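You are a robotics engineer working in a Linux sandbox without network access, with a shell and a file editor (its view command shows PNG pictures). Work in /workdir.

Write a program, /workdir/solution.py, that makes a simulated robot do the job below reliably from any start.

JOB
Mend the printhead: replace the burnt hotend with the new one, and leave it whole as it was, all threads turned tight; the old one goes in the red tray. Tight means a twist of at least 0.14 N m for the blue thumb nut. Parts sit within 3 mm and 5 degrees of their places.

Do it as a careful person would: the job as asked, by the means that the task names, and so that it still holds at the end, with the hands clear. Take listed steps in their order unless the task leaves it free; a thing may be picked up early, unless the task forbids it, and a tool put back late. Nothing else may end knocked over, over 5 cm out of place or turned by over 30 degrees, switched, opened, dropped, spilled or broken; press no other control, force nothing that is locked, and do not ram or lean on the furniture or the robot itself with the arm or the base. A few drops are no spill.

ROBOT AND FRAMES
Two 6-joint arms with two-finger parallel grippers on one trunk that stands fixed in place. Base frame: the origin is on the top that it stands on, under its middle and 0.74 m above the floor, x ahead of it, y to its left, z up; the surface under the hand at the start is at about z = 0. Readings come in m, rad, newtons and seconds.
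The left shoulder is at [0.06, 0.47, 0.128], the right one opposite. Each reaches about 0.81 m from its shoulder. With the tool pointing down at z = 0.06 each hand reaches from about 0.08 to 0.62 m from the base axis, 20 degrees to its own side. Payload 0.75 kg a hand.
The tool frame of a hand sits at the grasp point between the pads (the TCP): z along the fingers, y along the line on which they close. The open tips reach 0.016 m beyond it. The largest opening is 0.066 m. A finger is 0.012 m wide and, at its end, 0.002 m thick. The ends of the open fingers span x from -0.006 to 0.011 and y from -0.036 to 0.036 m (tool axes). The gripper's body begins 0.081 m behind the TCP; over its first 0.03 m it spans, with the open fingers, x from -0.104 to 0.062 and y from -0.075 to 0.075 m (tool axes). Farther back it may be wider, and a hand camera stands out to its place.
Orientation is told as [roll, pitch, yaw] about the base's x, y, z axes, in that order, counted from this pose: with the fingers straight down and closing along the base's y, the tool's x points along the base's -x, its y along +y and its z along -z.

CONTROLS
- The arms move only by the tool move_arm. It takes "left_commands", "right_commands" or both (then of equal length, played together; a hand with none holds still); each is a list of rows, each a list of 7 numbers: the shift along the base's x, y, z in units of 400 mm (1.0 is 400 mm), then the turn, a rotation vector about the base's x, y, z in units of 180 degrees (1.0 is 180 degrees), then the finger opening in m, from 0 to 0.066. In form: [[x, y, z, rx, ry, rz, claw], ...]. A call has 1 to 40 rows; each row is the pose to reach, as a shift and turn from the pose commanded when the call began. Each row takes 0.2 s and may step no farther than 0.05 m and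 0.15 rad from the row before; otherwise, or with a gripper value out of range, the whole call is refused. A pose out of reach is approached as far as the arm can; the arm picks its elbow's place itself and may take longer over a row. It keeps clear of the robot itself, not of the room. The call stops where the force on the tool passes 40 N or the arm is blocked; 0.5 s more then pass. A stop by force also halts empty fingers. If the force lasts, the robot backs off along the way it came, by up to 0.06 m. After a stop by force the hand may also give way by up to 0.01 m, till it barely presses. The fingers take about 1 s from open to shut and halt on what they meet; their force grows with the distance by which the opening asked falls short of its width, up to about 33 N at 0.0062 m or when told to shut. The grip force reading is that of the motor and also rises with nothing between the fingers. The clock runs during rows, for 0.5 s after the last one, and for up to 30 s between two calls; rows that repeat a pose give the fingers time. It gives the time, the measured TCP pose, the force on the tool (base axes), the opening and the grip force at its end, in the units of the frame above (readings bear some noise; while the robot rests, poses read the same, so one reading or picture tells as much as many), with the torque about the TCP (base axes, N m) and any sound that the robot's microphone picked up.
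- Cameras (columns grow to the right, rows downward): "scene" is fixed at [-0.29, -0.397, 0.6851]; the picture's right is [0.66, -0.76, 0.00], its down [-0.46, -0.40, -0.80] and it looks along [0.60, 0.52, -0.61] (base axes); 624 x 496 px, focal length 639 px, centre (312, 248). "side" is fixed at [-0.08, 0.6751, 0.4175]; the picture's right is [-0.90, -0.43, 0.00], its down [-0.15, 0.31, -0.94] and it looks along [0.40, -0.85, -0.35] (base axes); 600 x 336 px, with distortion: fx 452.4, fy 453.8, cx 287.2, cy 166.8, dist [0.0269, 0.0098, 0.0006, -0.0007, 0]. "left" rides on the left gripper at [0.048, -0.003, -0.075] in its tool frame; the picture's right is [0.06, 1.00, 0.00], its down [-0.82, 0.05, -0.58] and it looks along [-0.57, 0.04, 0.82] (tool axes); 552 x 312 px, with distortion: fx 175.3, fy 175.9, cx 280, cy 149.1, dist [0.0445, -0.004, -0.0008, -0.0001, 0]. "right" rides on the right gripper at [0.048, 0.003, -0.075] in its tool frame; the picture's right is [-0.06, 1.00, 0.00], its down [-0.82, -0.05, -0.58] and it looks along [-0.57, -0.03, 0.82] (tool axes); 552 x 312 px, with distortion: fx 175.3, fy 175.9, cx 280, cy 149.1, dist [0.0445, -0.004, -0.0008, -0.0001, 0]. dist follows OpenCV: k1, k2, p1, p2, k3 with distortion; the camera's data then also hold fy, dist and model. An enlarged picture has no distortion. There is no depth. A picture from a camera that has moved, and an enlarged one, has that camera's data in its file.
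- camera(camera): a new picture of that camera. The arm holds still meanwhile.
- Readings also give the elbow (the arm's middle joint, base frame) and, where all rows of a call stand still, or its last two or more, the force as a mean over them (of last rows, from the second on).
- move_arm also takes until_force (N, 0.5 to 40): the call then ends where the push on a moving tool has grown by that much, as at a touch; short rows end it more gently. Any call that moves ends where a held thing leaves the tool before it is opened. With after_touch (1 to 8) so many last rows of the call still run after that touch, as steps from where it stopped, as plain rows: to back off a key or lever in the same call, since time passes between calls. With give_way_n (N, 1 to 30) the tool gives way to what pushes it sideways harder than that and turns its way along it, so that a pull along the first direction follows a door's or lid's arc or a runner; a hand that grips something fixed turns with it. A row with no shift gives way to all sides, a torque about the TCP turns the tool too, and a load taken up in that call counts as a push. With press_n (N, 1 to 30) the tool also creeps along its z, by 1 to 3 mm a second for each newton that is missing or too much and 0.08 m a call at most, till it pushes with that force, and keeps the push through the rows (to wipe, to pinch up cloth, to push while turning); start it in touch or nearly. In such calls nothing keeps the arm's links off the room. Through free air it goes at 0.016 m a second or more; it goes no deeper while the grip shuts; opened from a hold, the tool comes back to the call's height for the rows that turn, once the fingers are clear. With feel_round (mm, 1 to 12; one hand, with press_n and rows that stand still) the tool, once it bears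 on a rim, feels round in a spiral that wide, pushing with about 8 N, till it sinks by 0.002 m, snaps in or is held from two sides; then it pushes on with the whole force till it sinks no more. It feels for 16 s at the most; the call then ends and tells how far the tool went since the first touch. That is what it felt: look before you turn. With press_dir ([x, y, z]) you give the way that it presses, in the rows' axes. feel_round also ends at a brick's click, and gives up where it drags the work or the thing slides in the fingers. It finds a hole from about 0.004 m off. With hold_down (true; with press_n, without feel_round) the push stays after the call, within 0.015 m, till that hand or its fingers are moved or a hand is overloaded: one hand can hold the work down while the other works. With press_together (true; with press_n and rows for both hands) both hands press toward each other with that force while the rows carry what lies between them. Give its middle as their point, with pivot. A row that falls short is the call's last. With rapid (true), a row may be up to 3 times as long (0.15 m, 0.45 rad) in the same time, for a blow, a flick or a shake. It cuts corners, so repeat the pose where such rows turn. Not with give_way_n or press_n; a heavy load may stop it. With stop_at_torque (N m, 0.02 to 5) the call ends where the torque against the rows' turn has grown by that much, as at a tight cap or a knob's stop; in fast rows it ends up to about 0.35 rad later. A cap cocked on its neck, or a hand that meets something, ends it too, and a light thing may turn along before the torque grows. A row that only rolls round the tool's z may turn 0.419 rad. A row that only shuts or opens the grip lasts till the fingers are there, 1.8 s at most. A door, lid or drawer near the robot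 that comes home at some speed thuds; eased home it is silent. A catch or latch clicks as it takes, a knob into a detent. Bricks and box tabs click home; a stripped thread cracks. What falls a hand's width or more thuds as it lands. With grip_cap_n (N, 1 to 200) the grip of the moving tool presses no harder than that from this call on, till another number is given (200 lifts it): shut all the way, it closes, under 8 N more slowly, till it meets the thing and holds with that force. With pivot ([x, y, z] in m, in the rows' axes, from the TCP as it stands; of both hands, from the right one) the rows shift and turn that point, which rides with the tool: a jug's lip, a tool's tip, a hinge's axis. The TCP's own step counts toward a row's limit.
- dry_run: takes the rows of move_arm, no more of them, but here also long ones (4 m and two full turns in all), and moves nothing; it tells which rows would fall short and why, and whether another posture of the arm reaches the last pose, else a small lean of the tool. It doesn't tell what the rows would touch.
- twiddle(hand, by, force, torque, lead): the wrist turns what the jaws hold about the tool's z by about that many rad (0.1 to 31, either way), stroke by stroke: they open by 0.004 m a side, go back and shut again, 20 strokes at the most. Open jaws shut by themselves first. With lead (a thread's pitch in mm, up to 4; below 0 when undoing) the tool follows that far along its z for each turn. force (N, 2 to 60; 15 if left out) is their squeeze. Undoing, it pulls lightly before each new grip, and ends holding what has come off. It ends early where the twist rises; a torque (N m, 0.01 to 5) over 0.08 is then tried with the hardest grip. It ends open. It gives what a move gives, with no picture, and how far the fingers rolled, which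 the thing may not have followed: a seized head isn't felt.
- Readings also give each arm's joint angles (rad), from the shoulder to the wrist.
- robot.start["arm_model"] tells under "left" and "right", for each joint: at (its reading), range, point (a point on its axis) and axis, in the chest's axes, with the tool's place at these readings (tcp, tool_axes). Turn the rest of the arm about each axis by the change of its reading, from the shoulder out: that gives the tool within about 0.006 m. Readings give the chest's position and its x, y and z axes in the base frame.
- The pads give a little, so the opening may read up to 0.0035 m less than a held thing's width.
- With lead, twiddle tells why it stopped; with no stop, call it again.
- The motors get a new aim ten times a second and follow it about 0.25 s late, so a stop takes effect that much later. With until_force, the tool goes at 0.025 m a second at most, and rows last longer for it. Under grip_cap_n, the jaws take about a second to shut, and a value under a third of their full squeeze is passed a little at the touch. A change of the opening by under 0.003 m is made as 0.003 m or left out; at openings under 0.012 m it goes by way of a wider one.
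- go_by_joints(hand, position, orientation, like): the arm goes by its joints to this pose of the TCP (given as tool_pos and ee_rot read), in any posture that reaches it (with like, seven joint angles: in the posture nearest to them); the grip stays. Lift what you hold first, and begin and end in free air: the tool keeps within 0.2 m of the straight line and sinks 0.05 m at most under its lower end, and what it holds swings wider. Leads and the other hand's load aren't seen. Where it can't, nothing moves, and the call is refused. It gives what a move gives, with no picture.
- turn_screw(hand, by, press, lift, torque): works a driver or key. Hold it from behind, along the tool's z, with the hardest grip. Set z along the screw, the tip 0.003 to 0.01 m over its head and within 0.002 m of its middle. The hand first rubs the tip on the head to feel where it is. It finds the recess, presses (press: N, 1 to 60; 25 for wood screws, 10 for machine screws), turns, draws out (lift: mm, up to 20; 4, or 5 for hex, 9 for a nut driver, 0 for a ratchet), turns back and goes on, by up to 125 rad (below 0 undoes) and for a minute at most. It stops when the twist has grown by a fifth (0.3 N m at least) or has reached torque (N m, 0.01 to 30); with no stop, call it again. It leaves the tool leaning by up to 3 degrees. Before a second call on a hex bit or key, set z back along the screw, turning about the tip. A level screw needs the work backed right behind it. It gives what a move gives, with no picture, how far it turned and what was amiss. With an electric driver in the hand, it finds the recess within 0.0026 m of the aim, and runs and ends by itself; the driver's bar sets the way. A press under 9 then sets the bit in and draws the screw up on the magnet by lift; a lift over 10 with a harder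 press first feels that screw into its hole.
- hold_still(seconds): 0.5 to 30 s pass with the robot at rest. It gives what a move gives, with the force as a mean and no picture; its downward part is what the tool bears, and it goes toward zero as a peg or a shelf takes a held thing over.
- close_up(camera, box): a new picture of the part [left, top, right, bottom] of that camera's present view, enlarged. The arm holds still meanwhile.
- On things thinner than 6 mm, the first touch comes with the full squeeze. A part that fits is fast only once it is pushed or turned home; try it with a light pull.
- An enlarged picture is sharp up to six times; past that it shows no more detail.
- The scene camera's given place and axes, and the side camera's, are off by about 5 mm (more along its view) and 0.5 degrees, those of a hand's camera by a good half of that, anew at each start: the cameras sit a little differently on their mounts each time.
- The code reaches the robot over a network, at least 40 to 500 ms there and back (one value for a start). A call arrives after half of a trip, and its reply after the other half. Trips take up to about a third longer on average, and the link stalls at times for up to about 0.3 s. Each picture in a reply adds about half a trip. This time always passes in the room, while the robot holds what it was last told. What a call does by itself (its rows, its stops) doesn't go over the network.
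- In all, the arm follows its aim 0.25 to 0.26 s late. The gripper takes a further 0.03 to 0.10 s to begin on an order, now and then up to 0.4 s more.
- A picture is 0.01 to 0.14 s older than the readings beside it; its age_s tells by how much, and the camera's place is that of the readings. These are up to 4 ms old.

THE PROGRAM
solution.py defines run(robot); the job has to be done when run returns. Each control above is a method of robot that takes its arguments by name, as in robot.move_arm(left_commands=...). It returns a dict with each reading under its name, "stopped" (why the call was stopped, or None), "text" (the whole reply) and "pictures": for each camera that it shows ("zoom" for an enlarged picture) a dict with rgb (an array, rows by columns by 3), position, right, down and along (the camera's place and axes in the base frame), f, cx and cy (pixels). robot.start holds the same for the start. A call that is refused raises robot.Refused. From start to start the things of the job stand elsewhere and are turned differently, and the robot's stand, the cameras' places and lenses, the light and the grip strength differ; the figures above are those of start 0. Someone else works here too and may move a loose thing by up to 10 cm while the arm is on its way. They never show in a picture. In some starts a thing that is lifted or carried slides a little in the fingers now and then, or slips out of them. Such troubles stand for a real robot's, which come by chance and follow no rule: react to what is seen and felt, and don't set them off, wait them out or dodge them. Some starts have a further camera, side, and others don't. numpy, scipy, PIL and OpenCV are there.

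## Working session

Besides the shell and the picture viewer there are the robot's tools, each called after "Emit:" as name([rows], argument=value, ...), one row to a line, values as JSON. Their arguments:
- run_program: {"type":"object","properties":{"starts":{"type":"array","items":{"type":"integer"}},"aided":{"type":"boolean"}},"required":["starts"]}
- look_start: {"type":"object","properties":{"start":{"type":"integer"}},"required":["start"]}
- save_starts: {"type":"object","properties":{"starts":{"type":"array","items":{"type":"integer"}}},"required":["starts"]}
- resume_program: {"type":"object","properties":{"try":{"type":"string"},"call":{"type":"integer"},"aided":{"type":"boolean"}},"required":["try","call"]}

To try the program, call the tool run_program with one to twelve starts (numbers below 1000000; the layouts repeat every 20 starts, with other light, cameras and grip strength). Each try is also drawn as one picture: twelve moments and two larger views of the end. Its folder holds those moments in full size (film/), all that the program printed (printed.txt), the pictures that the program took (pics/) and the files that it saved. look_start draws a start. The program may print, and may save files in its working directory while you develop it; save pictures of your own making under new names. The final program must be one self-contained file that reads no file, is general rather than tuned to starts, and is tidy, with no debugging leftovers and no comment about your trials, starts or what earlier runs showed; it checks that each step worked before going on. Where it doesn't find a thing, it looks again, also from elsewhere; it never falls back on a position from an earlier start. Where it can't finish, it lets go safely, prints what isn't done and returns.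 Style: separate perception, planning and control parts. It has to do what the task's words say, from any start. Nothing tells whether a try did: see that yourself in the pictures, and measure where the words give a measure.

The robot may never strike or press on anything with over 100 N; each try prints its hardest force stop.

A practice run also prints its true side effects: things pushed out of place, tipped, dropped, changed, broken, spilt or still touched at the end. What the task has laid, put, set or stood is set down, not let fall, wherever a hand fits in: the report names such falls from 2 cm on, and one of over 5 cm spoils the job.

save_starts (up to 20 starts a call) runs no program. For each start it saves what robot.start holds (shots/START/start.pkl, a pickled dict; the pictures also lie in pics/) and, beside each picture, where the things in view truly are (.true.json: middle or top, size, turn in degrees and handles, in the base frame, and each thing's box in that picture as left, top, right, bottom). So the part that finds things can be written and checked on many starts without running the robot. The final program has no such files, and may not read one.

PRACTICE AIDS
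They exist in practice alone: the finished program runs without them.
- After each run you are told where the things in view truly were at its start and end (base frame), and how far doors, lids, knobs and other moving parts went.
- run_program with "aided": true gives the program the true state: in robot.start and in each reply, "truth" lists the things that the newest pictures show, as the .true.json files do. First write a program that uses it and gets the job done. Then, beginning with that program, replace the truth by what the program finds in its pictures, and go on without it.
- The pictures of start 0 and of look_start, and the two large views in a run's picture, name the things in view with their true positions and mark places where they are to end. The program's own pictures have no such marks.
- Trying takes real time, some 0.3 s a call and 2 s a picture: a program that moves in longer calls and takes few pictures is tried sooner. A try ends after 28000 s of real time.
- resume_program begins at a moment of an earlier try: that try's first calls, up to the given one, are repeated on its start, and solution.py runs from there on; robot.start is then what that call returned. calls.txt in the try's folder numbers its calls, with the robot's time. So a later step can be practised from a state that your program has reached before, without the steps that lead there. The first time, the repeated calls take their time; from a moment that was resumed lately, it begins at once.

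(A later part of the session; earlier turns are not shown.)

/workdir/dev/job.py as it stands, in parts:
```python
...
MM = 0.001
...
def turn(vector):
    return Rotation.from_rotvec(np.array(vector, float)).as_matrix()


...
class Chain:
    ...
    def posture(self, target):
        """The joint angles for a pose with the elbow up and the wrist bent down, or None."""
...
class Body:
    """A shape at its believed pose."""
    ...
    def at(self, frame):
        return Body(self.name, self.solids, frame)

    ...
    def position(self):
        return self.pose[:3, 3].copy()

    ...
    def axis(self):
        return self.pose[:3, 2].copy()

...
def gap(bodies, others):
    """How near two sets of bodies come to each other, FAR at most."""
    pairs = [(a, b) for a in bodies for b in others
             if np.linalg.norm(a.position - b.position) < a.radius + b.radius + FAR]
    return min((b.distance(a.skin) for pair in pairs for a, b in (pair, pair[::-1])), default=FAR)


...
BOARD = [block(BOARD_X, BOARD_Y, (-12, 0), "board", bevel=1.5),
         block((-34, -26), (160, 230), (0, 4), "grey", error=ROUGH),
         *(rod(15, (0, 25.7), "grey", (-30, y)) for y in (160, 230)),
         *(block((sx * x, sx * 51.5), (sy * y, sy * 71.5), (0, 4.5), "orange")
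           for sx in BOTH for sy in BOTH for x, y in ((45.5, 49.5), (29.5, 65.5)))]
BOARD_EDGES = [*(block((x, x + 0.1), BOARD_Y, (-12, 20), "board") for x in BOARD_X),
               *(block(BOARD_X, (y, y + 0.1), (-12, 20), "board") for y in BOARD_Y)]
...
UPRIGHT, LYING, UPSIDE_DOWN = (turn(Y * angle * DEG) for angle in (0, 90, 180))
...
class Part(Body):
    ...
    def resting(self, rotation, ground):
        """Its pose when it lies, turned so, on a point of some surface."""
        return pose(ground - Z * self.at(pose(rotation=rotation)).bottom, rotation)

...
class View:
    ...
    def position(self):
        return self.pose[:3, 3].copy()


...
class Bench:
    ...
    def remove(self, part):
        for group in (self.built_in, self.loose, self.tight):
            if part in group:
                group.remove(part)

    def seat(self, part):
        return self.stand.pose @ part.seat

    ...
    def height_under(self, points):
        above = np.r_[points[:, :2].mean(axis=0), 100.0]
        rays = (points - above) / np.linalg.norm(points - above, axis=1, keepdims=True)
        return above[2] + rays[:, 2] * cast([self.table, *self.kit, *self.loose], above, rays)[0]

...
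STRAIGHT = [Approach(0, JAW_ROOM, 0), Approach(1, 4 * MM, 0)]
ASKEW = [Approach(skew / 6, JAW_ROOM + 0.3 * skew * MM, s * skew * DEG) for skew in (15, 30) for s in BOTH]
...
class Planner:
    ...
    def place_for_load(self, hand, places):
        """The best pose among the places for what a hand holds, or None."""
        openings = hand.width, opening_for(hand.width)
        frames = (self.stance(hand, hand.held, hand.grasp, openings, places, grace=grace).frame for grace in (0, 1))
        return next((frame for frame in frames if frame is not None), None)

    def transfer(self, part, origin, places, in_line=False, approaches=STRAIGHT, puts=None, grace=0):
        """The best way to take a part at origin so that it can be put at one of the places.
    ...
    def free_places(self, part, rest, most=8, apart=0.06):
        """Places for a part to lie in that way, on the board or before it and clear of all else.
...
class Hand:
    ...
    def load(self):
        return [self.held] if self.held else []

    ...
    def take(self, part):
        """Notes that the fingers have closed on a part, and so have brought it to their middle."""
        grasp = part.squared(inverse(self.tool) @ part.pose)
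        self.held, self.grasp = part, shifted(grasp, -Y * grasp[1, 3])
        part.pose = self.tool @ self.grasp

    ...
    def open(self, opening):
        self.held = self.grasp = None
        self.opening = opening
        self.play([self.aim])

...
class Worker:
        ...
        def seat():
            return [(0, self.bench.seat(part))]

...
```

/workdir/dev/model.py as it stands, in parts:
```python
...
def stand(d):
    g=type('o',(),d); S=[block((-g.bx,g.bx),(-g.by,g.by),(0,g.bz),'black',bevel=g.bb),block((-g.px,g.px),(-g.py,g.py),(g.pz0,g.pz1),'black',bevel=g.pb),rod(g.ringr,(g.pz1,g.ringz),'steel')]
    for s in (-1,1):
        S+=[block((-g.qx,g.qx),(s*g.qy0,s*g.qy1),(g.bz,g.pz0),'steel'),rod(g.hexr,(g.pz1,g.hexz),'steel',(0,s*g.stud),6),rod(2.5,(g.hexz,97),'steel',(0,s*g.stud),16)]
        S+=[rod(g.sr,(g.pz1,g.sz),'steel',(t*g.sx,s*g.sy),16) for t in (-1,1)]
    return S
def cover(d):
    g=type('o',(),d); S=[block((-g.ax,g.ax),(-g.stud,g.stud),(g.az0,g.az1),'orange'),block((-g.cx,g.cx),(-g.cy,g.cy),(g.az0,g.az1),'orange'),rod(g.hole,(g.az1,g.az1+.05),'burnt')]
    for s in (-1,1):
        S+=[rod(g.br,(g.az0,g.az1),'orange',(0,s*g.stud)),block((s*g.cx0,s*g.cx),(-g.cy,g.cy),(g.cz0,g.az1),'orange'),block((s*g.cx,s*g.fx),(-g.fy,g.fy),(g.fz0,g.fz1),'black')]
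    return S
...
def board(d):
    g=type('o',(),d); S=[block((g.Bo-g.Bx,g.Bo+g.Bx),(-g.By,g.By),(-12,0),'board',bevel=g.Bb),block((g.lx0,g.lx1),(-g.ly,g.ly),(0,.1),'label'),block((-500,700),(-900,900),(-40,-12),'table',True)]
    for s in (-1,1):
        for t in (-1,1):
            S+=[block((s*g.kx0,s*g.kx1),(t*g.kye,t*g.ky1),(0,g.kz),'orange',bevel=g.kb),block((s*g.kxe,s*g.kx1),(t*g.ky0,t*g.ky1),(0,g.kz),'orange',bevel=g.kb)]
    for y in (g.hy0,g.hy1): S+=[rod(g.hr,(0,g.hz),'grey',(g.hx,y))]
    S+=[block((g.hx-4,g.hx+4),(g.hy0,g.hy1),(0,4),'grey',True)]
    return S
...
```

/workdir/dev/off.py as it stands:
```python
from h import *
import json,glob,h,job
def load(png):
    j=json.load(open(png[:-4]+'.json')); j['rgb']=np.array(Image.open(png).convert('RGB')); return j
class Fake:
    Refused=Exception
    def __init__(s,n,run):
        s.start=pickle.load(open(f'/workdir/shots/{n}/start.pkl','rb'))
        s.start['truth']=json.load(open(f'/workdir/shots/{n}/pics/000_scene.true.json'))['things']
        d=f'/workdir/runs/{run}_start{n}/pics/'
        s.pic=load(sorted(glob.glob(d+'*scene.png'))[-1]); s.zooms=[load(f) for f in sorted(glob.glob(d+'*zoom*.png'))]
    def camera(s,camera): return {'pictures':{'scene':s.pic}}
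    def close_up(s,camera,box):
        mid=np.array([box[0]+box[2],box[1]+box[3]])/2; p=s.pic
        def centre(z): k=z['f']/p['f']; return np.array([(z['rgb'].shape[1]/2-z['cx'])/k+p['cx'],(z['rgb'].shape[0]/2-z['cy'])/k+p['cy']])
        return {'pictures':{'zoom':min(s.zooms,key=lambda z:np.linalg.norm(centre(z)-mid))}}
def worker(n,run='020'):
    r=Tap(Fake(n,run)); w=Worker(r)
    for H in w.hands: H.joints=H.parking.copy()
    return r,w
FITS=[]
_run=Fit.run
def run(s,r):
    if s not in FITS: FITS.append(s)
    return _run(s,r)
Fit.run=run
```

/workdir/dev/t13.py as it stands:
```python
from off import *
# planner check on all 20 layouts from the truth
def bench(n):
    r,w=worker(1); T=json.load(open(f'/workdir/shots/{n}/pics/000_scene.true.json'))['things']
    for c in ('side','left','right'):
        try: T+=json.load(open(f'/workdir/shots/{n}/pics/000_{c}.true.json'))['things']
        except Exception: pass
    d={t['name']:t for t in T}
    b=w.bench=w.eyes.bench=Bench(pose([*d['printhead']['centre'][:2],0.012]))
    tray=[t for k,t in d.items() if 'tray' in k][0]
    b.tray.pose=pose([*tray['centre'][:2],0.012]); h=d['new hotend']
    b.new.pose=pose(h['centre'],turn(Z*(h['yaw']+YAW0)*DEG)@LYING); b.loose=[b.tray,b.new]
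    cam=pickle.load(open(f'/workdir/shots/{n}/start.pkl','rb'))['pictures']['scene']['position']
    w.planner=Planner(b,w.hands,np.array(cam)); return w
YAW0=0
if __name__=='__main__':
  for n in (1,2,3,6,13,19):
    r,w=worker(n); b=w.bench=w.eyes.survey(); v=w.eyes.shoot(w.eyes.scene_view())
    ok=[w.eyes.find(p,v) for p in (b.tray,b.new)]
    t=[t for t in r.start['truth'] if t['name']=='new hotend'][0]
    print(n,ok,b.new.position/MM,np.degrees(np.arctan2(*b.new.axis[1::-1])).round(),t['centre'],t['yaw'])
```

```bash
cd /workdir; export OMP_NUM_THREADS=1 OPENBLAS_NUM_THREADS=1; cat > dev/t70.py <<'E'
"""t70.py first last : can a randomly moved part be taken at all? (fingers only, then the whole planner for tight ones)"""
from t13 import *
import t13
from multiprocessing import Pool
def setup(k,which):
    t13.YAW0=90 if k%20 in (13,19) else -90; w=bench(k%20); b,P=w.bench,w.planner; rng=np.random.default_rng(k)
    key=f'/tmp/aside_{k%20}.pkl'
    if os.path.exists(key): frames=pickle.load(open(key,'rb'))
    else:
        frames=[]
        for p in (*b.nuts,b.cover):
            pl=P.free_places(p,UPRIGHT); T=P.transfer(p,p.pose,pl,p in b.nuts); H=T.hand; H.joints=H.chain.posture(T.tool); H.take(p); b.remove(p); H.width=T.width
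            p.pose=P.place_for_load(H,pl); H.held=None; H.joints=H.parking.copy(); b.loose.append(p); frames.append(p.pose)
        pickle.dump(frames,open(key,'wb'))
    for p,f in zip((*b.nuts,b.cover),frames): b.remove(p); p.pose=f; b.loose.append(p)
    b.remove(b.burnt)
    part={'new':b.new,'nut':b.nuts[k//20%2],'cover':b.cover}[which]
    if which!='new': b.remove(b.new); b.new.pose=b.seat(b.new); b.built_in.append(b.new)
    if which=='nut': b.remove(b.cover); b.cover.pose=b.seat(b.cover); b.built_in.append(b.cover)
    home=part.position; rest=part.kind.rests[0]; level=round(part.bottom,2); b.remove(part)
    o=[x for x in b.bodies if x not in (b.board,b.table)]+[Body('f',[*BOARD[1:],*BOARD_EDGES],b.board.pose)]
    for _ in range(500):
        g=home+turn(Z*rng.uniform(0,7))@X*rng.uniform(.04,.1); g[2]=b.height_under(g[None])[0]
        fr=part.resting(turn(Z*rng.uniform(0,7))@rest,g); d=gap([part.at(fr)],o)
        if g[2]<.013 and round(g[2],2)==level and g[0]>.0 and d>.001: part.pose=fr; break
    b.loose.append(part); return w,part,d
def one(a):
    k,which=a; w,part,d=setup(k,which); b,P=w.bench,w.planner; t0=time.time()
    if d>.02 and part.position[0]>.14: return None
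    pl=P.free_places(part,part.kind.rests[0])
    T=P.transfer(part,part.pose,pl); how='plain'
    if T.hand is None: T=P.transfer(part,part.pose,pl,approaches=STRAIGHT+ASKEW,grace=1); how='grace' if T.hand else 'FAIL'
    return k,which,how,f'{(part.position/MM).round().astype(int)[:2].tolist()} rel{((part.position-b.stand.position)/MM).round().astype(int)[:2].tolist()} y{np.degrees(np.arctan2(*part.axis[1::-1])):.0f} gap {d/MM:.0f} cost {T.cost:.1f} w{T.width} {time.time()-t0:.0f}s'
if __name__=='__main__':
    ks=range(int(sys.argv[2]),int(sys.argv[3])) if sys.argv[2]!='-' else map(int,sys.argv[3:]); jobs=[(k,sys.argv[1]) for k in ks]; n={}
    with Pool(2) as Q:
        for r in Q.imap(one,jobs):
            n[r and r[2]]=n.get(r and r[2],0)+1
            if r and (r[2]!='plain' or sys.argv[2]=='-'): print(*r,flush=True)
    print(n)
E
cd dev; time python3 t70.py new 0 200
```

```text
6 new grace [281, 157] rel[-4, 137] y43 gap 2 cost 9.4 w0.016 12s
13 new grace [17, 274] rel[-218, 254] y20 gap 30 cost 8.0 w0.022 6s
14 new grace [283, 178] rel[-2, 158] y-78 gap 1 cost 15.2 w0.016 11s
19 new FAIL [10, 136] rel[-225, 66] y110 gap 30 cost inf wNone 6s
25 new grace [238, 233] rel[3, 163] y87 gap 7 cost 7.6 w0.022 12s
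31 new FAIL [120, 80] rel[-115, 10] y-90 gap 9 cost inf wNone 7s
33 new grace [12, 305] rel[-223, 285] y144 gap 30 cost 10.4 w0.016 6s
35 new FAIL [258, -14] rel[23, -84] y0 gap 2 cost inf wNone 11s
39 new grace [37, 91] rel[-198, 21] y54 gap 21 cost 11.3 w0.022 7s
44 new grace [264, 100] rel[-21, 130] y-16 gap 2 cost 5.8 w0.022 8s
49 new grace [215, 150] rel[-20, 80] y-11 gap 1 cost 8.4 w0.016 9s
51 new grace [77, 165] rel[-158, 95] y87 gap 30 cost 11.2 w0.022 6s
66 new grace [320, 232] rel[35, 212] y29 gap 5 cost 9.0 w0.016 11s
71 new grace [62, 148] rel[-173, 78] y-55 gap 30 cost 13.9 w0.022 6s
72 new grace [120, 160] rel[-165, 140] y117 gap 30 cost 6.4 w0.016 7s
87 new grace [155, -61] rel[-80, -131] y76 gap 1 cost 8.5 w0.022 7s
91 new grace [38, 165] rel[-197, 95] y-31 gap 30 cost 10.9 w0.022 6s
Still running in the background as job /tmp/bash_jobs.1000/f345869b66e7 (pid 14109).
```

```bash
cd /workdir; cmp solution.py dev/final_039.py && echo same; wc -l solution.py; grep -n -i -E "truth|open\(|pickle|imwrite|\.save|start [0-9]|trial|debug" solution.py | head -20; cat /tmp/bash_jobs.1000/f345869b66e7/rc 2>/dev/null; grep -c . /tmp/bash_jobs.1000/f345869b66e7/stdout; grep FAIL /tmp/bash_jobs.1000/f345869b66e7/stdout | head -30
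```

```text
same
2089 solution.py
665:        """How well the outline fits if the camera is in truth turned by each of the turns."""
1606:    def open(self, opening):
1762:            hand.open(opening)
1836:        hand.open(opening_for(hand.width))
1935:            hand.open(opening_for(NUT_GRIP.width))
1966:                hand.open(opening_for(NUT_GRIP.width))
1985:            hand.open(opening_for(NUT_GRIP.width))
2009:            hand.open(opening_for(hand.width))
17
19 new FAIL [10, 136] rel[-225, 66] y110 gap 30 cost inf wNone 6s
31 new FAIL [120, 80] rel[-115, 10] y-90 gap 9 cost inf wNone 7s
35 new FAIL [258, -14] rel[23, -84] y0 gap 2 cost inf wNone 11s
```

```bash
cd /workdir; ls runs | tail -25; cat runs/039_start311/printed.txt | tail -30; for s in 310 312 313 314 315 316 317 318 319; do echo == $s; cat runs/039_start$s/printed.txt | tail -12; done
```

```text
036_start130
036_start135
036_start138
037_start300
037_start301
037_start302
037_start303
037_start304
037_start305
037_start306
037_start307
037_start308
037_start309
038_start303
038_start304
039_start310
039_start311
039_start312
039_start313
039_start314
039_start315
039_start316
039_start317
039_start318
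039_start319
Trouble: the new hotend is not where it was expected.
Trouble: neither hand can move the new hotend.
Trouble: neither hand can move the new hotend.
Trouble: neither hand can move the new hotend.
Trouble: neither hand can move the new hotend.
Trouble: neither hand can move the new hotend.
Trouble: neither hand can move the new hotend.
Trouble: neither hand can move the new hotend.
Trouble: neither hand can move the new hotend.
Trouble: neither hand can move the new hotend.
Not done: fit the new hotend; fit the fan cover; screw a thumb nut tight; screw a thumb nut tight
== 310
Trouble: the new hotend slid in the fingers.
The hotend is replaced, the cover is on and both nuts are tight.
== 312
The hotend is replaced, the cover is on and both nuts are tight.
== 313
Trouble: the arm stopped: stopped in row 5 (left hand): the held thing left the tool; the commanded pose is now the measured one.
Trouble: the thumb nut is not where it was expected.
The hotend is replaced, the cover is on and both nuts are tight.
== 314
Trouble: the new hotend is not where it was expected.
The hotend is replaced, the cover is on and both nuts are tight.
== 315
The hotend is replaced, the cover is on and both nuts are tight.
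== 316
The hotend is replaced, the cover is on and both nuts are tight.
== 317
Trouble: the thumb nut slid in the fingers.
The hotend is replaced, the cover is on and both nuts are tight.
== 318
Trouble: the fan cover slid in the fingers.
The hotend is replaced, the cover is on and both nuts are tight.
== 319
Trouble: the arm stopped: stopped in row 6 (left hand): the held thing left the tool; the commanded pose is now the measured one.
Trouble: the thumb nut is not where it was expected.
The hotend is replaced, the cover is on and both nuts are tight.
```

```bash
cd /workdir; ls src; wc -l src/*.py
```

```text
10_geometry.py
20_solids.py
30_things.py
40_fitting.py
50_bench.py
60_plan.py
70_hand.py
80_work.py
90_job.py
   177 src/10_geometry.py
   163 src/20_solids.py
   167 src/30_things.py
   356 src/40_fitting.py
   325 src/50_bench.py
   219 src/60_plan.py
   206 src/70_hand.py
   413 src/80_work.py
    63 src/90_job.py
  2089 total
```

```bash
cd /workdir; cat /tmp/bash_jobs.1000/f345869b66e7/stdout; cat dev/t70.py; ls runs/039_start311 runs/039_start311/film
```

```text
6 new grace [281, 157] rel[-4, 137] y43 gap 2 cost 9.4 w0.016 12s
13 new grace [17, 274] rel[-218, 254] y20 gap 30 cost 8.0 w0.022 6s
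14 new grace [283, 178] rel[-2, 158] y-78 gap 1 cost 15.2 w0.016 11s
19 new FAIL [10, 136] rel[-225, 66] y110 gap 30 cost inf wNone 6s
25 new grace [238, 233] rel[3, 163] y87 gap 7 cost 7.6 w0.022 12s
31 new FAIL [120, 80] rel[-115, 10] y-90 gap 9 cost inf wNone 7s
33 new grace [12, 305] rel[-223, 285] y144 gap 30 cost 10.4 w0.016 6s
35 new FAIL [258, -14] rel[23, -84] y0 gap 2 cost inf wNone 11s
39 new grace [37, 91] rel[-198, 21] y54 gap 21 cost 11.3 w0.022 7s
44 new grace [264, 100] rel[-21, 130] y-16 gap 2 cost 5.8 w0.022 8s
49 new grace [215, 150] rel[-20, 80] y-11 gap 1 cost 8.4 w0.016 9s
51 new grace [77, 165] rel[-158, 95] y87 gap 30 cost 11.2 w0.022 6s
66 new grace [320, 232] rel[35, 212] y29 gap 5 cost 9.0 w0.016 11s
71 new grace [62, 148] rel[-173, 78] y-55 gap 30 cost 13.9 w0.022 6s
72 new grace [120, 160] rel[-165, 140] y117 gap 30 cost 6.4 w0.016 7s
87 new grace [155, -61] rel[-80, -131] y76 gap 1 cost 8.5 w0.022 7s
91 new grace [38, 165] rel[-197, 95] y-31 gap 30 cost 10.9 w0.022 6s
"""t70.py first last : can a randomly moved part be taken at all? (fingers only, then the whole planner for tight ones)"""
from t13 import *
import t13
from multiprocessing import Pool
def setup(k,which):
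    t13.YAW0=90 if k%20 in (13,19) else -90; w=bench(k%20); b,P=w.bench,w.planner; rng=np.random.default_rng(k)
    key=f'/tmp/aside_{k%20}.pkl'
    if os.path.exists(key): frames=pickle.load(open(key,'rb'))
    else:
        frames=[]
        for p in (*b.nuts,b.cover):
            pl=P.free_places(p,UPRIGHT); T=P.transfer(p,p.pose,pl,p in b.nuts); H=T.hand; H.joints=H.chain.posture(T.tool); H.take(p); b.remove(p); H.width=T.width
            p.pose=P.place_for_load(H,pl); H.held=None; H.joints=H.parking.copy(); b.loose.append(p); frames.append(p.pose)
        pickle.dump(frames,open(key,'wb'))
    for p,f in zip((*b.nuts,b.cover),frames): b.remove(p); p.pose=f; b.loose.append(p)
    b.remove(b.burnt)
    part={'new':b.new,'nut':b.nuts[k//20%2],'cover':b.cover}[which]
    if which!='new': b.remove(b.new); b.new.pose=b.seat(b.new); b.built_in.append(b.new)
    if which=='nut': b.remove(b.cover); b.cover.pose=b.seat(b.cover); b.built_in.append(b.cover)
    home=part.position; rest=part.kind.rests[0]; level=round(part.bottom,2); b.remove(part)
    o=[x for x in b.bodies if x not in (b.board,b.table)]+[Body('f',[*BOARD[1:],*BOARD_EDGES],b.board.pose)]
    for _ in range(500):
        g=home+turn(Z*rng.uniform(0,7))@X*rng.uniform(.04,.1); g[2]=b.height_under(g[None])[0]
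        fr=part.resting(turn(Z*rng.uniform(0,7))@rest,g); d=gap([part.at(fr)],o)
        if g[2]<.013 and round(g[2],2)==level and g[0]>.0 and d>.001: part.pose=fr; break
    b.loose.append(part); return w,part,d
def one(a):
    k,which=a; w,part,d=setup(k,which); b,P=w.bench,w.planner; t0=time.time()
    if d>.02 and part.position[0]>.14: return None
    pl=P.free_places(part,part.kind.rests[0])
    T=P.transfer(part,part.pose,pl); how='plain'
    if T.hand is None: T=P.transfer(part,part.pose,pl,approaches=STRAIGHT+ASKEW,grace=1); how='grace' if T.hand else 'FAIL'
    return k,which,how,f'{(part.position/MM).round().astype(int)[:2].tolist()} rel{((part.position-b.stand.position)/MM).round().astype(int)[:2].tolist()} y{np.degrees(np.arctan2(*part.axis[1::-1])):.0f} gap {d/MM:.0f} cost {T.cost:.1f} w{T.width} {time.time()-t0:.0f}s'
if __name__=='__main__':
    ks=range(int(sys.argv[2]),int(sys.argv[3])) if sys.argv[2]!='-' else map(int,sys.argv[3:]); jobs=[(k,sys.argv[1]) for k in ks]; n={}
    with Pool(2) as Q:
        for r in Q.imap(one,jobs):
            n[r and r[2]]=n.get(r and r[2],0)+1
            if r and (r[2]!='plain' or sys.argv[2]=='-'): print(*r,flush=True)
    print(n)
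runs/039_start311:
calls.txt
film
film.png
pics
printed.txt
solution.py

runs/039_start311/film:
00_0s.png
01_37s.png
02_71s.png
03_108s.png
04_150s.png
05_224s.png
06_279s.png
07_436s.png
08_602s.png
09_710s.png
10_816s.png
11_892s.png
```

```bash
cd /workdir; cat src/30_things.py src/60_plan.py
```

```text
# ======================================================================================
# The things of the job, in mm. The stand's frame is on the board under its middle, with y
# along its length; the board uses the same frame. Loose parts have theirs in their middle,
# with z up as they are built in and y along the line on which the fingers take them.
# ======================================================================================

BOARD_THICKNESS = 12 * MM
BOARD_X, BOARD_Y = (-95, 125), (-300, 300)
STUD_SPAN = 38
TRAY_FLOOR = 4 * MM
TRAY_INSIDE = np.array([36, 51, 22]) * MM

BOARD = [block(BOARD_X, BOARD_Y, (-12, 0), "board", bevel=1.5),
         block((-34, -26), (160, 230), (0, 4), "grey", error=ROUGH),
         *(rod(15, (0, 25.7), "grey", (-30, y)) for y in (160, 230)),
         *(block((sx * x, sx * 51.5), (sy * y, sy * 71.5), (0, 4.5), "orange")
           for sx in BOTH for sy in BOTH for x, y in ((45.5, 49.5), (29.5, 65.5)))]
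BOARD_EDGES = [*(block((x, x + 0.1), BOARD_Y, (-12, 20), "board") for x in BOARD_X),
               *(block(BOARD_X, (y, y + 0.1), (-12, 20), "board") for y in BOARD_Y)]

# Room to keep out of: where the leaflet leans behind the board, and where other things lie beside its ends.
LEAFLET_ROOM = [Solid([(x, y, z) for z in (-12, 270) for x in (139 + 0.35 * z, 400) for y in (low, low + 200)],
                      "robot", ROUGH) for low in range(-400, 400, 200)]
CLUTTER_ROOM = [block((-100, 200), (s * 340, s * 540), (-12, 38), "robot", error=ROUGH) for s in BOTH]

STAND = [block((-45, 45), (-65, 65), (0, 14), "black", bevel=1.0),
         block((-27, 27), (-55, 55), (50, 60), "black", bevel=0.5),
         rod(18.5, (60, 60.2), "steel"),
         rod(12.3, (60.2, 60.3), "black", sides=20, error=ROUGH),
         *(block((-16, 16), (s * 36, s * 52), (14, 50), "steel") for s in BOTH),
         *(rod(6.5, (60, 80), "steel", (0, s * STUD_SPAN), 6, error=0.4) for s in BOTH),
         *(rod(2.5, (80, 97), "steel", (0, s * STUD_SPAN), 12) for s in BOTH),
         *(rod(2.7, (60, 61.7), "steel", (sx * 20, sy * 48), 16) for sx in BOTH for sy in BOTH)]


def hotend_shape(paint, block_paint, nozzle_paint):
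    return [drum([(0.5, -30.5), (3.3, -27.5), (3.3, -24.5)], nozzle_paint, sides=12, error=ROUGH),
            rod(7.9, (-24.5, -13), block_paint),
            rod(2, (-13, -8), "steel", sides=12, error=ROUGH),
            rod(10.95, (-8, 17.5), paint),
            drum([(5.9, 17.5), (5.9, 28.4), (4.6, 29.5)], paint),
            rod(3.15, (29.5, 30.5), "black", sides=20)]


# Where the parts belong, in the stand's frame.
HOTEND_SEAT = pose((0, 0, 62.5 * MM))
COVER_SEAT = pose((0, 0, 75.5 * MM), turn(Z * 90 * DEG))
NUT_SEATS = [pose((0, s * STUD_SPAN * MM, 96.5 * MM)) for s in BOTH]

# frame: where the fingers take a part, closing along its y. width: how wide the part is there.
# depth: how far along the fingers it sits. cost: how much worse this is than the best grip.
Grip = namedtuple("Grip", "frame width depth cost")
NUT_GRIP = Grip(pose(Z * 2 * MM), 20 * MM, 12 * MM, 0)
NUT_GRIPS = [NUT_GRIP, Grip(pose(Z * -1.5 * MM), 20 * MM, 13 * MM, 4)]
HOTEND_GRIPS = [Grip(pose(Z * 10 * MM), 22 * MM, 10 * MM, 0), Grip(pose(Z * -19.5 * MM), 16 * MM, 11 * MM, 1)]
COVER_GRIPS = [*(Grip(spun(pose(Z * 2 * MM), yaw), 54 * MM, 8 * MM, 0) for yaw in (0, np.pi)),
               *(Grip(spun(pose((0, s * 19 * MM, 4 * MM)), k * np.pi / 2), 32 * MM, 11 * MM, 8)
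                 for s in BOTH for k in BOTH)]

# paint: what a thing is spotted by. rests: the ways it can lie, the handiest first. round: whether
# any turn about z leaves it as it is. entries: the heights over its seat at which it meets the
# printhead. squeeze: the force to hold it with.
Kind = namedtuple("Kind", "solids paint rests round entries grips squeeze", defaults=[None] * 3)
UPRIGHT, LYING, UPSIDE_DOWN = (turn(Y * angle * DEG) for angle in (0, 90, 180))
ON_ITS_FLANK = turn(X * 90 * DEG)

TRAY = Kind(basin(45, 60, 8.3, 4, 23, 2, "tray"), "tray", [UPRIGHT], False)
NUT = Kind([drum([(9.95, -2.6), (10.25, -1.6), (10.25, 5.7), (9.7, 6.5)], "blue", error=0.3),
            rod(6.5, (-6.5, -2.5), "blue"),
            *(rod(3, (s * 6.5, s * 6.55), "bore", sides=20, error=1) for s in BOTH)],
           "blue", [UPRIGHT, LYING, UPSIDE_DOWN], True, [7 * MM], NUT_GRIPS, 20)
COVER = Kind([block((-STUD_SPAN, STUD_SPAN), (-9, 9), (4.5, 14.3), "orange"),
              block((-16, 16), (-21, 21), (4.5, 14.3), "orange"),
              *(rod(10, (4.5, 14.3), "orange", (s * STUD_SPAN, 0)) for s in BOTH),
              *(block((-16, 16), (s * 19, s * 21), (-14.5, 14.3), "orange") for s in BOTH),
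              *(block((-14, 14), (s * 21, s * 27), (-14, 13.9), "black") for s in BOTH)],
             "orange", [UPRIGHT, ON_ITS_FLANK, UPSIDE_DOWN], False, [17 * MM], COVER_GRIPS, 25)
NEW_HOTEND, BURNT_HOTEND = (Kind(hotend_shape(*paints), paints[0], [LYING], True, [23 * MM, 5.3 * MM], HOTEND_GRIPS, 30)
                            for paints in (("red", "steel", "orange"), ("burnt", "soot", "soot")))


class Hold:
    """A part's pose in the tool's frame when the fingers come at some pitch to the z of a grip."""

    def __init__(self, grip, pitch):
        self.grip, self.pitch = grip, pitch
        fingers = grip.frame @ pose(rotation=FINGERS_DOWN @ turn(Y * pitch))
        self.pose = pose((PAD_MIDDLE, 0, grip.depth)) @ inverse(fingers)


class Part(Body):
    """A thing that can be moved. Each looks the same after half a turn about its z."""

    def __init__(self, name, kind, stand_frame, seat=None):
        super().__init__(name, kind.solids, stand_frame if seat is None else stand_frame @ seat)
        self.kind, self.seat = kind, seat

    def holds(self):
        """The holds in which nothing but the pads touches it."""
        holds = [Hold(grip, pitch) for grip in self.kind.grips for pitch in np.arange(-180, 180, 5) * DEG]
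        return [hold for hold in holds
                if gap([self.at(hold.pose)], [Body("fingers", finger_shape(hold.grip.width + 2 * MM), pose())]) > 0]

    def resting(self, rotation, ground):
        """Its pose when it lies, turned so, on a point of some surface."""
        return pose(ground - Z * self.at(pose(rotation=rotation)).bottom, rotation)

    def stands_round(self, frame):
        """Whether, at that pose, a turn about the upright leaves it as it is."""
        return self.kind.round and abs(frame[2, 2]) > 0.95

    def lies_round(self, frame):
        return self.kind.round and not self.stands_round(frame)

    def end_for_end(self, frame):
        """The pose in which it would look most as it does at frame, though the other way round."""
        bulk = max(self.solids, key=lambda solid: solid.radius).middle * self.kind.round
        return turned_about(frame, carry(frame, bulk), self.alike(frame)[0][:3, 1] * np.pi)

    def alike(self, frame):
        """The poses that are as good as frame; a round part has its y level in them."""
        if self.lies_round(frame):
            level = spun(frame, np.arctan2(frame[2, 1], frame[2, 0]))
            return [level, spun(level, np.pi)]
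        return [spun(frame, angle * DEG) for angle in range(0, 360, 15)] if self.kind.round else [frame]

    def squared(self, grasp, most=np.pi):
        """Its pose in the tool's frame, turned from grasp as two flat pads turn it, unless by more than most."""
        if self.kind.round:
            grasp = spun(grasp, np.arctan2(-grasp[1, 0], grasp[1, 1]))
        face = max((s * grasp[:3, k] for k in (0, 1) for s in BOTH), key=lambda normal: normal[1])
        return pose(PADS, swing(face, Y)) @ shifted(grasp, -PADS) if angle_between(face, Y) < most else grasp


# The robot's own shape and its table. Fingers and gripper are in the tool's frame.
FINGERTIP = 16 * MM
PAD_MIDDLE = 2.7 * MM
PADS = X * PAD_MIDDLE + Z * 10 * MM
FULL_OPENING = 0.066


@functools.lru_cache(maxsize=256)
def finger_shape(*openings):
    """The room that both fingers take at all the openings: the tapering ends exactly, the rest roughly."""
    tip, middle = ((-1.5, 8.55), (-0.1, 1.55), 16), ((-18.2, 17.35), (4.55, 22.6), -30)
    knuckle, root = ((-28, 27), (4.5, 26), -48), ((-28, 27), (4.5, 28), -82)
    return [Solid([(x, s * (opening / 2 / MM + y), z) for xs, ys, z in sections
                   for x in xs for y in ys for opening in openings], "robot", error)
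            for s in BOTH for sections, error in (((tip, middle), 0.15), ((middle, knuckle, root), ROUGH))]


GRIPPER = [block((-36, 36), (-75, 75), (-108, -81), "robot", error=ROUGH),
           block((-32, 32), (-32, 32), (-225, -108), "robot", error=ROUGH),
           block((30, 63), (-10, 10), (-92, -64), "robot", error=ROUGH),
           block((-118, -30), (-23, 23), (-146, -102), "robot", error=ROUGH)]
ARM_LINK = [rod(38, (0, 325), "robot", sides=12, error=ROUGH),
            drum([(45, -55), (70, -25), (70, 70), (38, 130)], "robot", sides=12, error=ROUGH)]
PEDESTAL = [rod(114, (0, 30), "robot", sides=12, error=ROUGH), rod(78, (30, 150), "robot", sides=12, error=ROUGH)]
TABLE = [block((-80, 650), (-650, 650), (-30, 0), "table", error=ROUGH)]
TRUNK = [rod(48, (0, 36), "robot", sides=16, error=ROUGH),
         rod(44, (36, 115), "robot", sides=16, error=ROUGH),
         *(Solid([(24 * np.cos(a) - 0.34 * (z - 115), 22 * np.sin(a), z)
                  for a in np.arange(12) * np.pi / 6 for z in (low, low + 150)], "robot", ROUGH)
           for low in range(115, 900, 150))]


# ======================================================================================
# Planning: which hand takes a part how, where it goes, and the way there
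# ======================================================================================

Stance = namedtuple("Stance", "cost frame")
Transfer = namedtuple("Transfer", "cost hand tool opening width", defaults=[None] * 4)

CRUISING_HEIGHT = 0.135
GREATEST_LEAN = 70 * DEG
FLATTEST_VIEW = 86 * DEG
JOINT_MARGINS = np.array([0.05, 0.15, 0.15, 0.15, 0.15, 0.15])
YAWS = np.arange(0, 360, 30) * DEG

# Ways for open fingers to come round a part: a cost, the room that each leaves, and the angle
# by which they turn the part as they close. Only a round part on its side is taken askew.
Approach = namedtuple("Approach", "cost room skew")
JAW_ROOM = 7 * MM
STRAIGHT = [Approach(0, JAW_ROOM, 0), Approach(1, 4 * MM, 0)]
ASKEW = [Approach(skew / 6, JAW_ROOM + 0.3 * skew * MM, s * skew * DEG) for skew in (15, 30) for s in BOTH]


def opening_for(width, room=JAW_ROOM):
    return min(width + 2 * room, FULL_OPENING)


class Planner:
    """A place is a pair: what it costs, and a pose of the part."""

    def __init__(self, bench, hands, scene_eye):
        self.bench, self.hands, self.scene_eye = bench, hands, scene_eye
        self.failed = []

    @staticmethod
    def _awkwardness(hand, tool, grace=0):
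        """The cost of a lean and of a flat view from the hand's camera."""
        lean, view = np.arccos(np.clip([-tool[2, 2], -tool[2, :3] @ hand.mount[:3, 2]], -1, 1))
        if max(lean - GREATEST_LEAN, view - FLATTEST_VIEW) > grace * 10 * DEG:
            return np.inf
        return (lean / (45 * DEG)) ** 2 + 0.5 * (view / (45 * DEG)) ** 2

    @staticmethod
    def strain(hand, tool, grace=0):
        """The cost of a posture near the arm's limits, from the tool's pose up to the way out."""
        chain, cost = hand.chain, 0.0
        for rise in (0, max(CRUISING_HEIGHT + 0.04 - tool[2, 3], 0.05)):
            joints = chain.posture(shifted(tool, Z * rise))
            if joints is None:
                return np.inf
            points = chain.lay_out(joints)[1]
            stretch = np.linalg.norm(points[4] - points[1]) / chain.span
            margin = (chain.margins(joints - hand.offsets) / JOINT_MARGINS).min()
            if stretch > 0.975 + 0.008 * grace or margin < 1 - 0.4 * grace or joints[4] < 0.35 - 0.07 * grace:
                return np.inf
            cost += (max(stretch - 0.8, 0) / 0.15) ** 2 + max(0.8 - joints[4], 0) + 0.2 * max(3 - margin, 0)
            cost += 0.02 * abs(joints[5])
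        return cost

    def room(self, hand, joints, openings, ignored):
        """How much more room the arm has than it needs."""
        fingers, gripper, forearm, _, pedestal = hand.shape(joints, openings)
        things = [body for body in self.bench.bodies if body not in ignored]
        clutter = Body("clutter", CLUTTER_ROOM, self.bench.board.pose)
        robot = [self.bench.trunk, pedestal, *hand.partner.shape(hand.partner.parking)]
        return min(gap([fingers], things) - 1.5 * MM, gap([gripper, forearm], [*things, clutter]) - 8 * MM,
                   gap([fingers, gripper, forearm], robot) - 22 * MM)

    def _hindrance(self, hand, part, frame, tool, openings, grace):
        """The cost of a tight spot, of an arm that hides the part, and of a pose that has failed before."""
        joints = hand.chain.posture(tool)
        room = self.room(hand, joints, openings, [part])
        failures = sum(within(tool, other, slack(15, 20)) for other in self.failed)
        if room < -3 * MM * grace or failures > 3:
            return np.inf
        unseen = hidden(part.at(frame).skin[::8], self.scene_eye, hand.shape(joints, openings[:1])).mean()
        return 2 * max(1 - room / (7 * MM), 0) ** 2 + 0.8 * unseen + 2 * failures

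    def stance(self, hand, part, hold, openings, places, ceiling=np.inf, grace=0):
        """The best of the places for a hand that holds the part so and moves between the openings.

        With a grace of 1, it may go a little nearer to all limits than a plan may.
        """
        options = []
        for bias, place in places:
            for frame in part.alike(place):
                tool = frame @ inverse(hold)
                options.append((bias + self._awkwardness(hand, tool, grace), frame, tool))
        best = Stance(ceiling, None)
        for cost, frame, tool in sorted(options, key=lambda option: option[0]):
            if cost >= best.cost:
                break
            cost += self.strain(hand, tool, grace)
            if cost < best.cost:
                cost += self._hindrance(hand, part, frame, tool, openings, grace)
                best = min(best, Stance(cost, frame), key=lambda stance: stance.cost)
        return best if best.frame is not None else Stance(np.inf, None)

    def place_for_load(self, hand, places):
        """The best pose among the places for what a hand holds, or None."""
        openings = hand.width, opening_for(hand.width)
        frames = (self.stance(hand, hand.held, hand.grasp, openings, places, grace=grace).frame for grace in (0, 1))
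        return next((frame for frame in frames if frame is not None), None)

    def transfer(self, part, origin, places, in_line=False, approaches=STRAIGHT, puts=None, grace=0):
        """The best way to take a part at origin so that it can be put at one of the places.

        in_line asks for the part's axis along the tool's. puts keeps the costs of putting,
        for further calls with the same places.
        """
        puts, options = {} if puts is None else puts, []
        ends = [[(bias, frame) for bias, place in end for frame in part.alike(place)[:2]]
                for end in ([(0, origin)], places)]
        for hand, hold in itertools.product(self.hands, [hold for hold in part.holds if not (in_line and hold.pitch)]):
            unhold = inverse(hold.pose)
            take, put = (min((bias + self._awkwardness(hand, frame @ unhold, grace) for bias, frame in end),
                             default=np.inf) for end in ends)
            options += [(take + put + hold.grip.cost + approach.cost, hand, hold, approach)
                        for approach in approaches if part.lies_round(origin) or not approach.skew]
        best = Transfer(np.inf)
        for floor, hand, hold, approach in sorted(options, key=lambda option: option[0]):
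            if floor >= best.cost:
                break
            grip, way = hold.grip, (hand, hold)
            shut, opening = grip.width - 2 * MM, opening_for(grip.width, approach.room)
            start = [(grip.cost + approach.cost, turned_about(origin, (origin @ grip.frame)[:3, 3], Z * approach.skew))]
            take = self.stance(hand, part, hold.pose, (shut, opening), start, best.cost - puts.get(way, 0), grace)
            if take.frame is not None:
                if way not in puts:
                    puts[way] = self.stance(hand, part, hold.pose, (shut, opening_for(grip.width)), places).cost
                if take.cost + puts[way] < best.cost:
                    best = Transfer(take.cost + puts[way], hand, take.frame @ inverse(hold.pose), opening, grip.width)
        return best

    def free_places(self, part, rest, most=8, apart=0.06):
        """Places for a part to lie in that way, on the board or before it and clear of all else.

        The best are near, in sight, and away from the robot's foot, the board's far edge and the new hotend.
        """
        bench, board = self.bench, self.bench.board
        yaws = YAWS[:1] if part.stands_round(rest) else YAWS
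        rotations = [board.pose[:3, :3] @ turn(Z * yaw) @ rest for yaw in yaws]
        others = [body for body in bench.bodies if body not in (part, board, bench.table)]
        blocking = [*others, Body("fittings", [*BOARD[1:], *BOARD_EDGES], board.pose)]
        grid = np.array([(x, y, 0) for x in range(BOARD_X[0] - 90, BOARD_X[1], 12) for y in range(*BOARD_Y, 12)])
        points = carry(board.pose, grid * MM - Z * BOARD_THICKNESS * (grid[:, :1] < BOARD_X[0]))
        costs = np.linalg.norm((points - 0.3 * part.position - 0.7 * bench.stand.position)[:, :2], axis=1) / 0.15
        costs += np.maximum(0.17 - points[:, 0], 0) / 0.03 + np.maximum(grid[:, 0] - 70, 0) / 30
        costs += 2 * hidden(points, self.scene_eye, others)
        if bench.new in bench.loose and part is not bench.new:
            costs += 2 * np.maximum(1 - np.linalg.norm(points - bench.new.position, axis=1) / 0.15, 0)
        spots = [spot for cost, point in zip(costs, points)
                 if all(body.distance([point + Z * 4 * MM]) > 0.02 for body in blocking)
                 for spot in ((cost, point, 0.022), (cost + 1, point, 0.012))]
        chosen, grounds = [], []
        for cost, ground, room in sorted(spots, key=lambda spot: spot[0]):
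            if len(grounds) < most and all(np.linalg.norm(ground - other) > apart for other in grounds):
                frames = [part.resting(rotation, ground) for rotation in rotations]
                free = [(cost, frame) for frame in frames if gap([part.at(frame)], blocking) > room]
                chosen, grounds = chosen + free, grounds + [ground] * bool(free)
        return chosen

    def tray_places(self, part):
        floor = self.bench.tray.position + Z * TRAY_FLOOR
        return [(0, part.resting(turn(Z * yaw) @ LYING, floor)) for yaw in YAWS]

    def stopovers(self, part, goals, in_line):
        """Choice after choice of places where a part can be laid to be taken anew, the best first.

        For each of its rests come the places from which it goes on to a goal or to a handier rest,
        then any others. Last come places for it as it is turned now, and as it hangs from fingers that point down.
        """
        for rest in part.kind.rests:
            places, puts = self.free_places(part, rest, most=80, apart=0.03), {}
            for first in range(0, len(places), 80):
                yield [(cost + 2 * self.transfer(part, frame, goals, in_line, STRAIGHT[:1], puts).cost, frame)
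                       for cost, frame in places[first:first + 80]]
            yield places
            goals, in_line = self.free_places(part, rest), False
        hanging = [FINGERS_DOWN @ hand.grasp[:3, :3] for hand in self.hands if hand.held is part]
        for rotation in (part.pose[:3, :3], *hanging):
            yield self.free_places(part, rotation, most=16)

    def lookouts(self, hand, near):
        """Poses from which the hand's camera sees its half of the bench, first what is near a point."""
        spots = lattice(0.24, 0.03) + X * 0.19 + hand.outward * 0.2 + Z * 0.02
        sights = []
        for shift, yaw in itertools.product(lattice(0.12, 0.12), YAWS):
            tool = pose(X * 0.24 + hand.outward * 0.19 + Z * 0.23 + shift, turn(Z * yaw) @ FINGERS_DOWN)
            if self.strain(hand, tool) < np.inf and self.room(hand, hand.chain.posture(tool), (hand.width,), []) > 0:
                camera = tool @ hand.mount
                right, down, along = carry(inverse(camera), spots).T
                above_fingers = (np.abs(right) < 0.9 * along) & (np.abs(down + 0.5 * along) < 0.25 * along)
                sights.append((tool, above_fingers & ~hidden(spots, camera[:3, 3], self.bench.bodies)))
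        worth = np.exp(-np.linalg.norm(spots - near, axis=1) / 0.15)
        for _ in range(5 if sights else 0):
            tool, seen = max(sights, key=lambda sight: worth @ sight[1])
            worth *= np.where(seen, 0.05, 1)
            yield tool

    def route(self, hand, target):
        """The joints' way to a pose: straight up, across above all things, and straight down."""
        start = hand.joints + hand.offsets
        for height, vias in itertools.product(CRUISING_HEIGHT + np.array([0, 0.04]), ([], [hand.home])):
            up, over = (shifted(tool, Z * max(height - hand.bottom(tool), 0)) for tool in (hand.tool, target))
            rise, above = hand.chain.line(start, up), hand.chain.posture(over)
            if rise is None or above is None:
                continue
            across = [joints for a, b in zip([rise[-1], *vias], [*vias, above]) for joints in hand.chain.sweep(a, b)]
            descent = hand.chain.line(above, target)
            if descent is not None and self._is_free(hand, [rise[-1], *across[1::2]]):
                return [*rise, *across, *descent]
        raise Trouble("there is no free way for the arm")

    def _is_free(self, hand, path):
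        """Whether a way keeps high and clear of all things; it may lead out of a tight spot."""
        rooms = [self.room(hand, joints, (hand.width,), []) for joints in path]
        return (all(hand.bottom(hand.chain.forward(joints)) > CRUISING_HEIGHT - 0.012 for joints in path)
                and all(room > min(before, 0) for before, room in zip(rooms, rooms[1:])))
```

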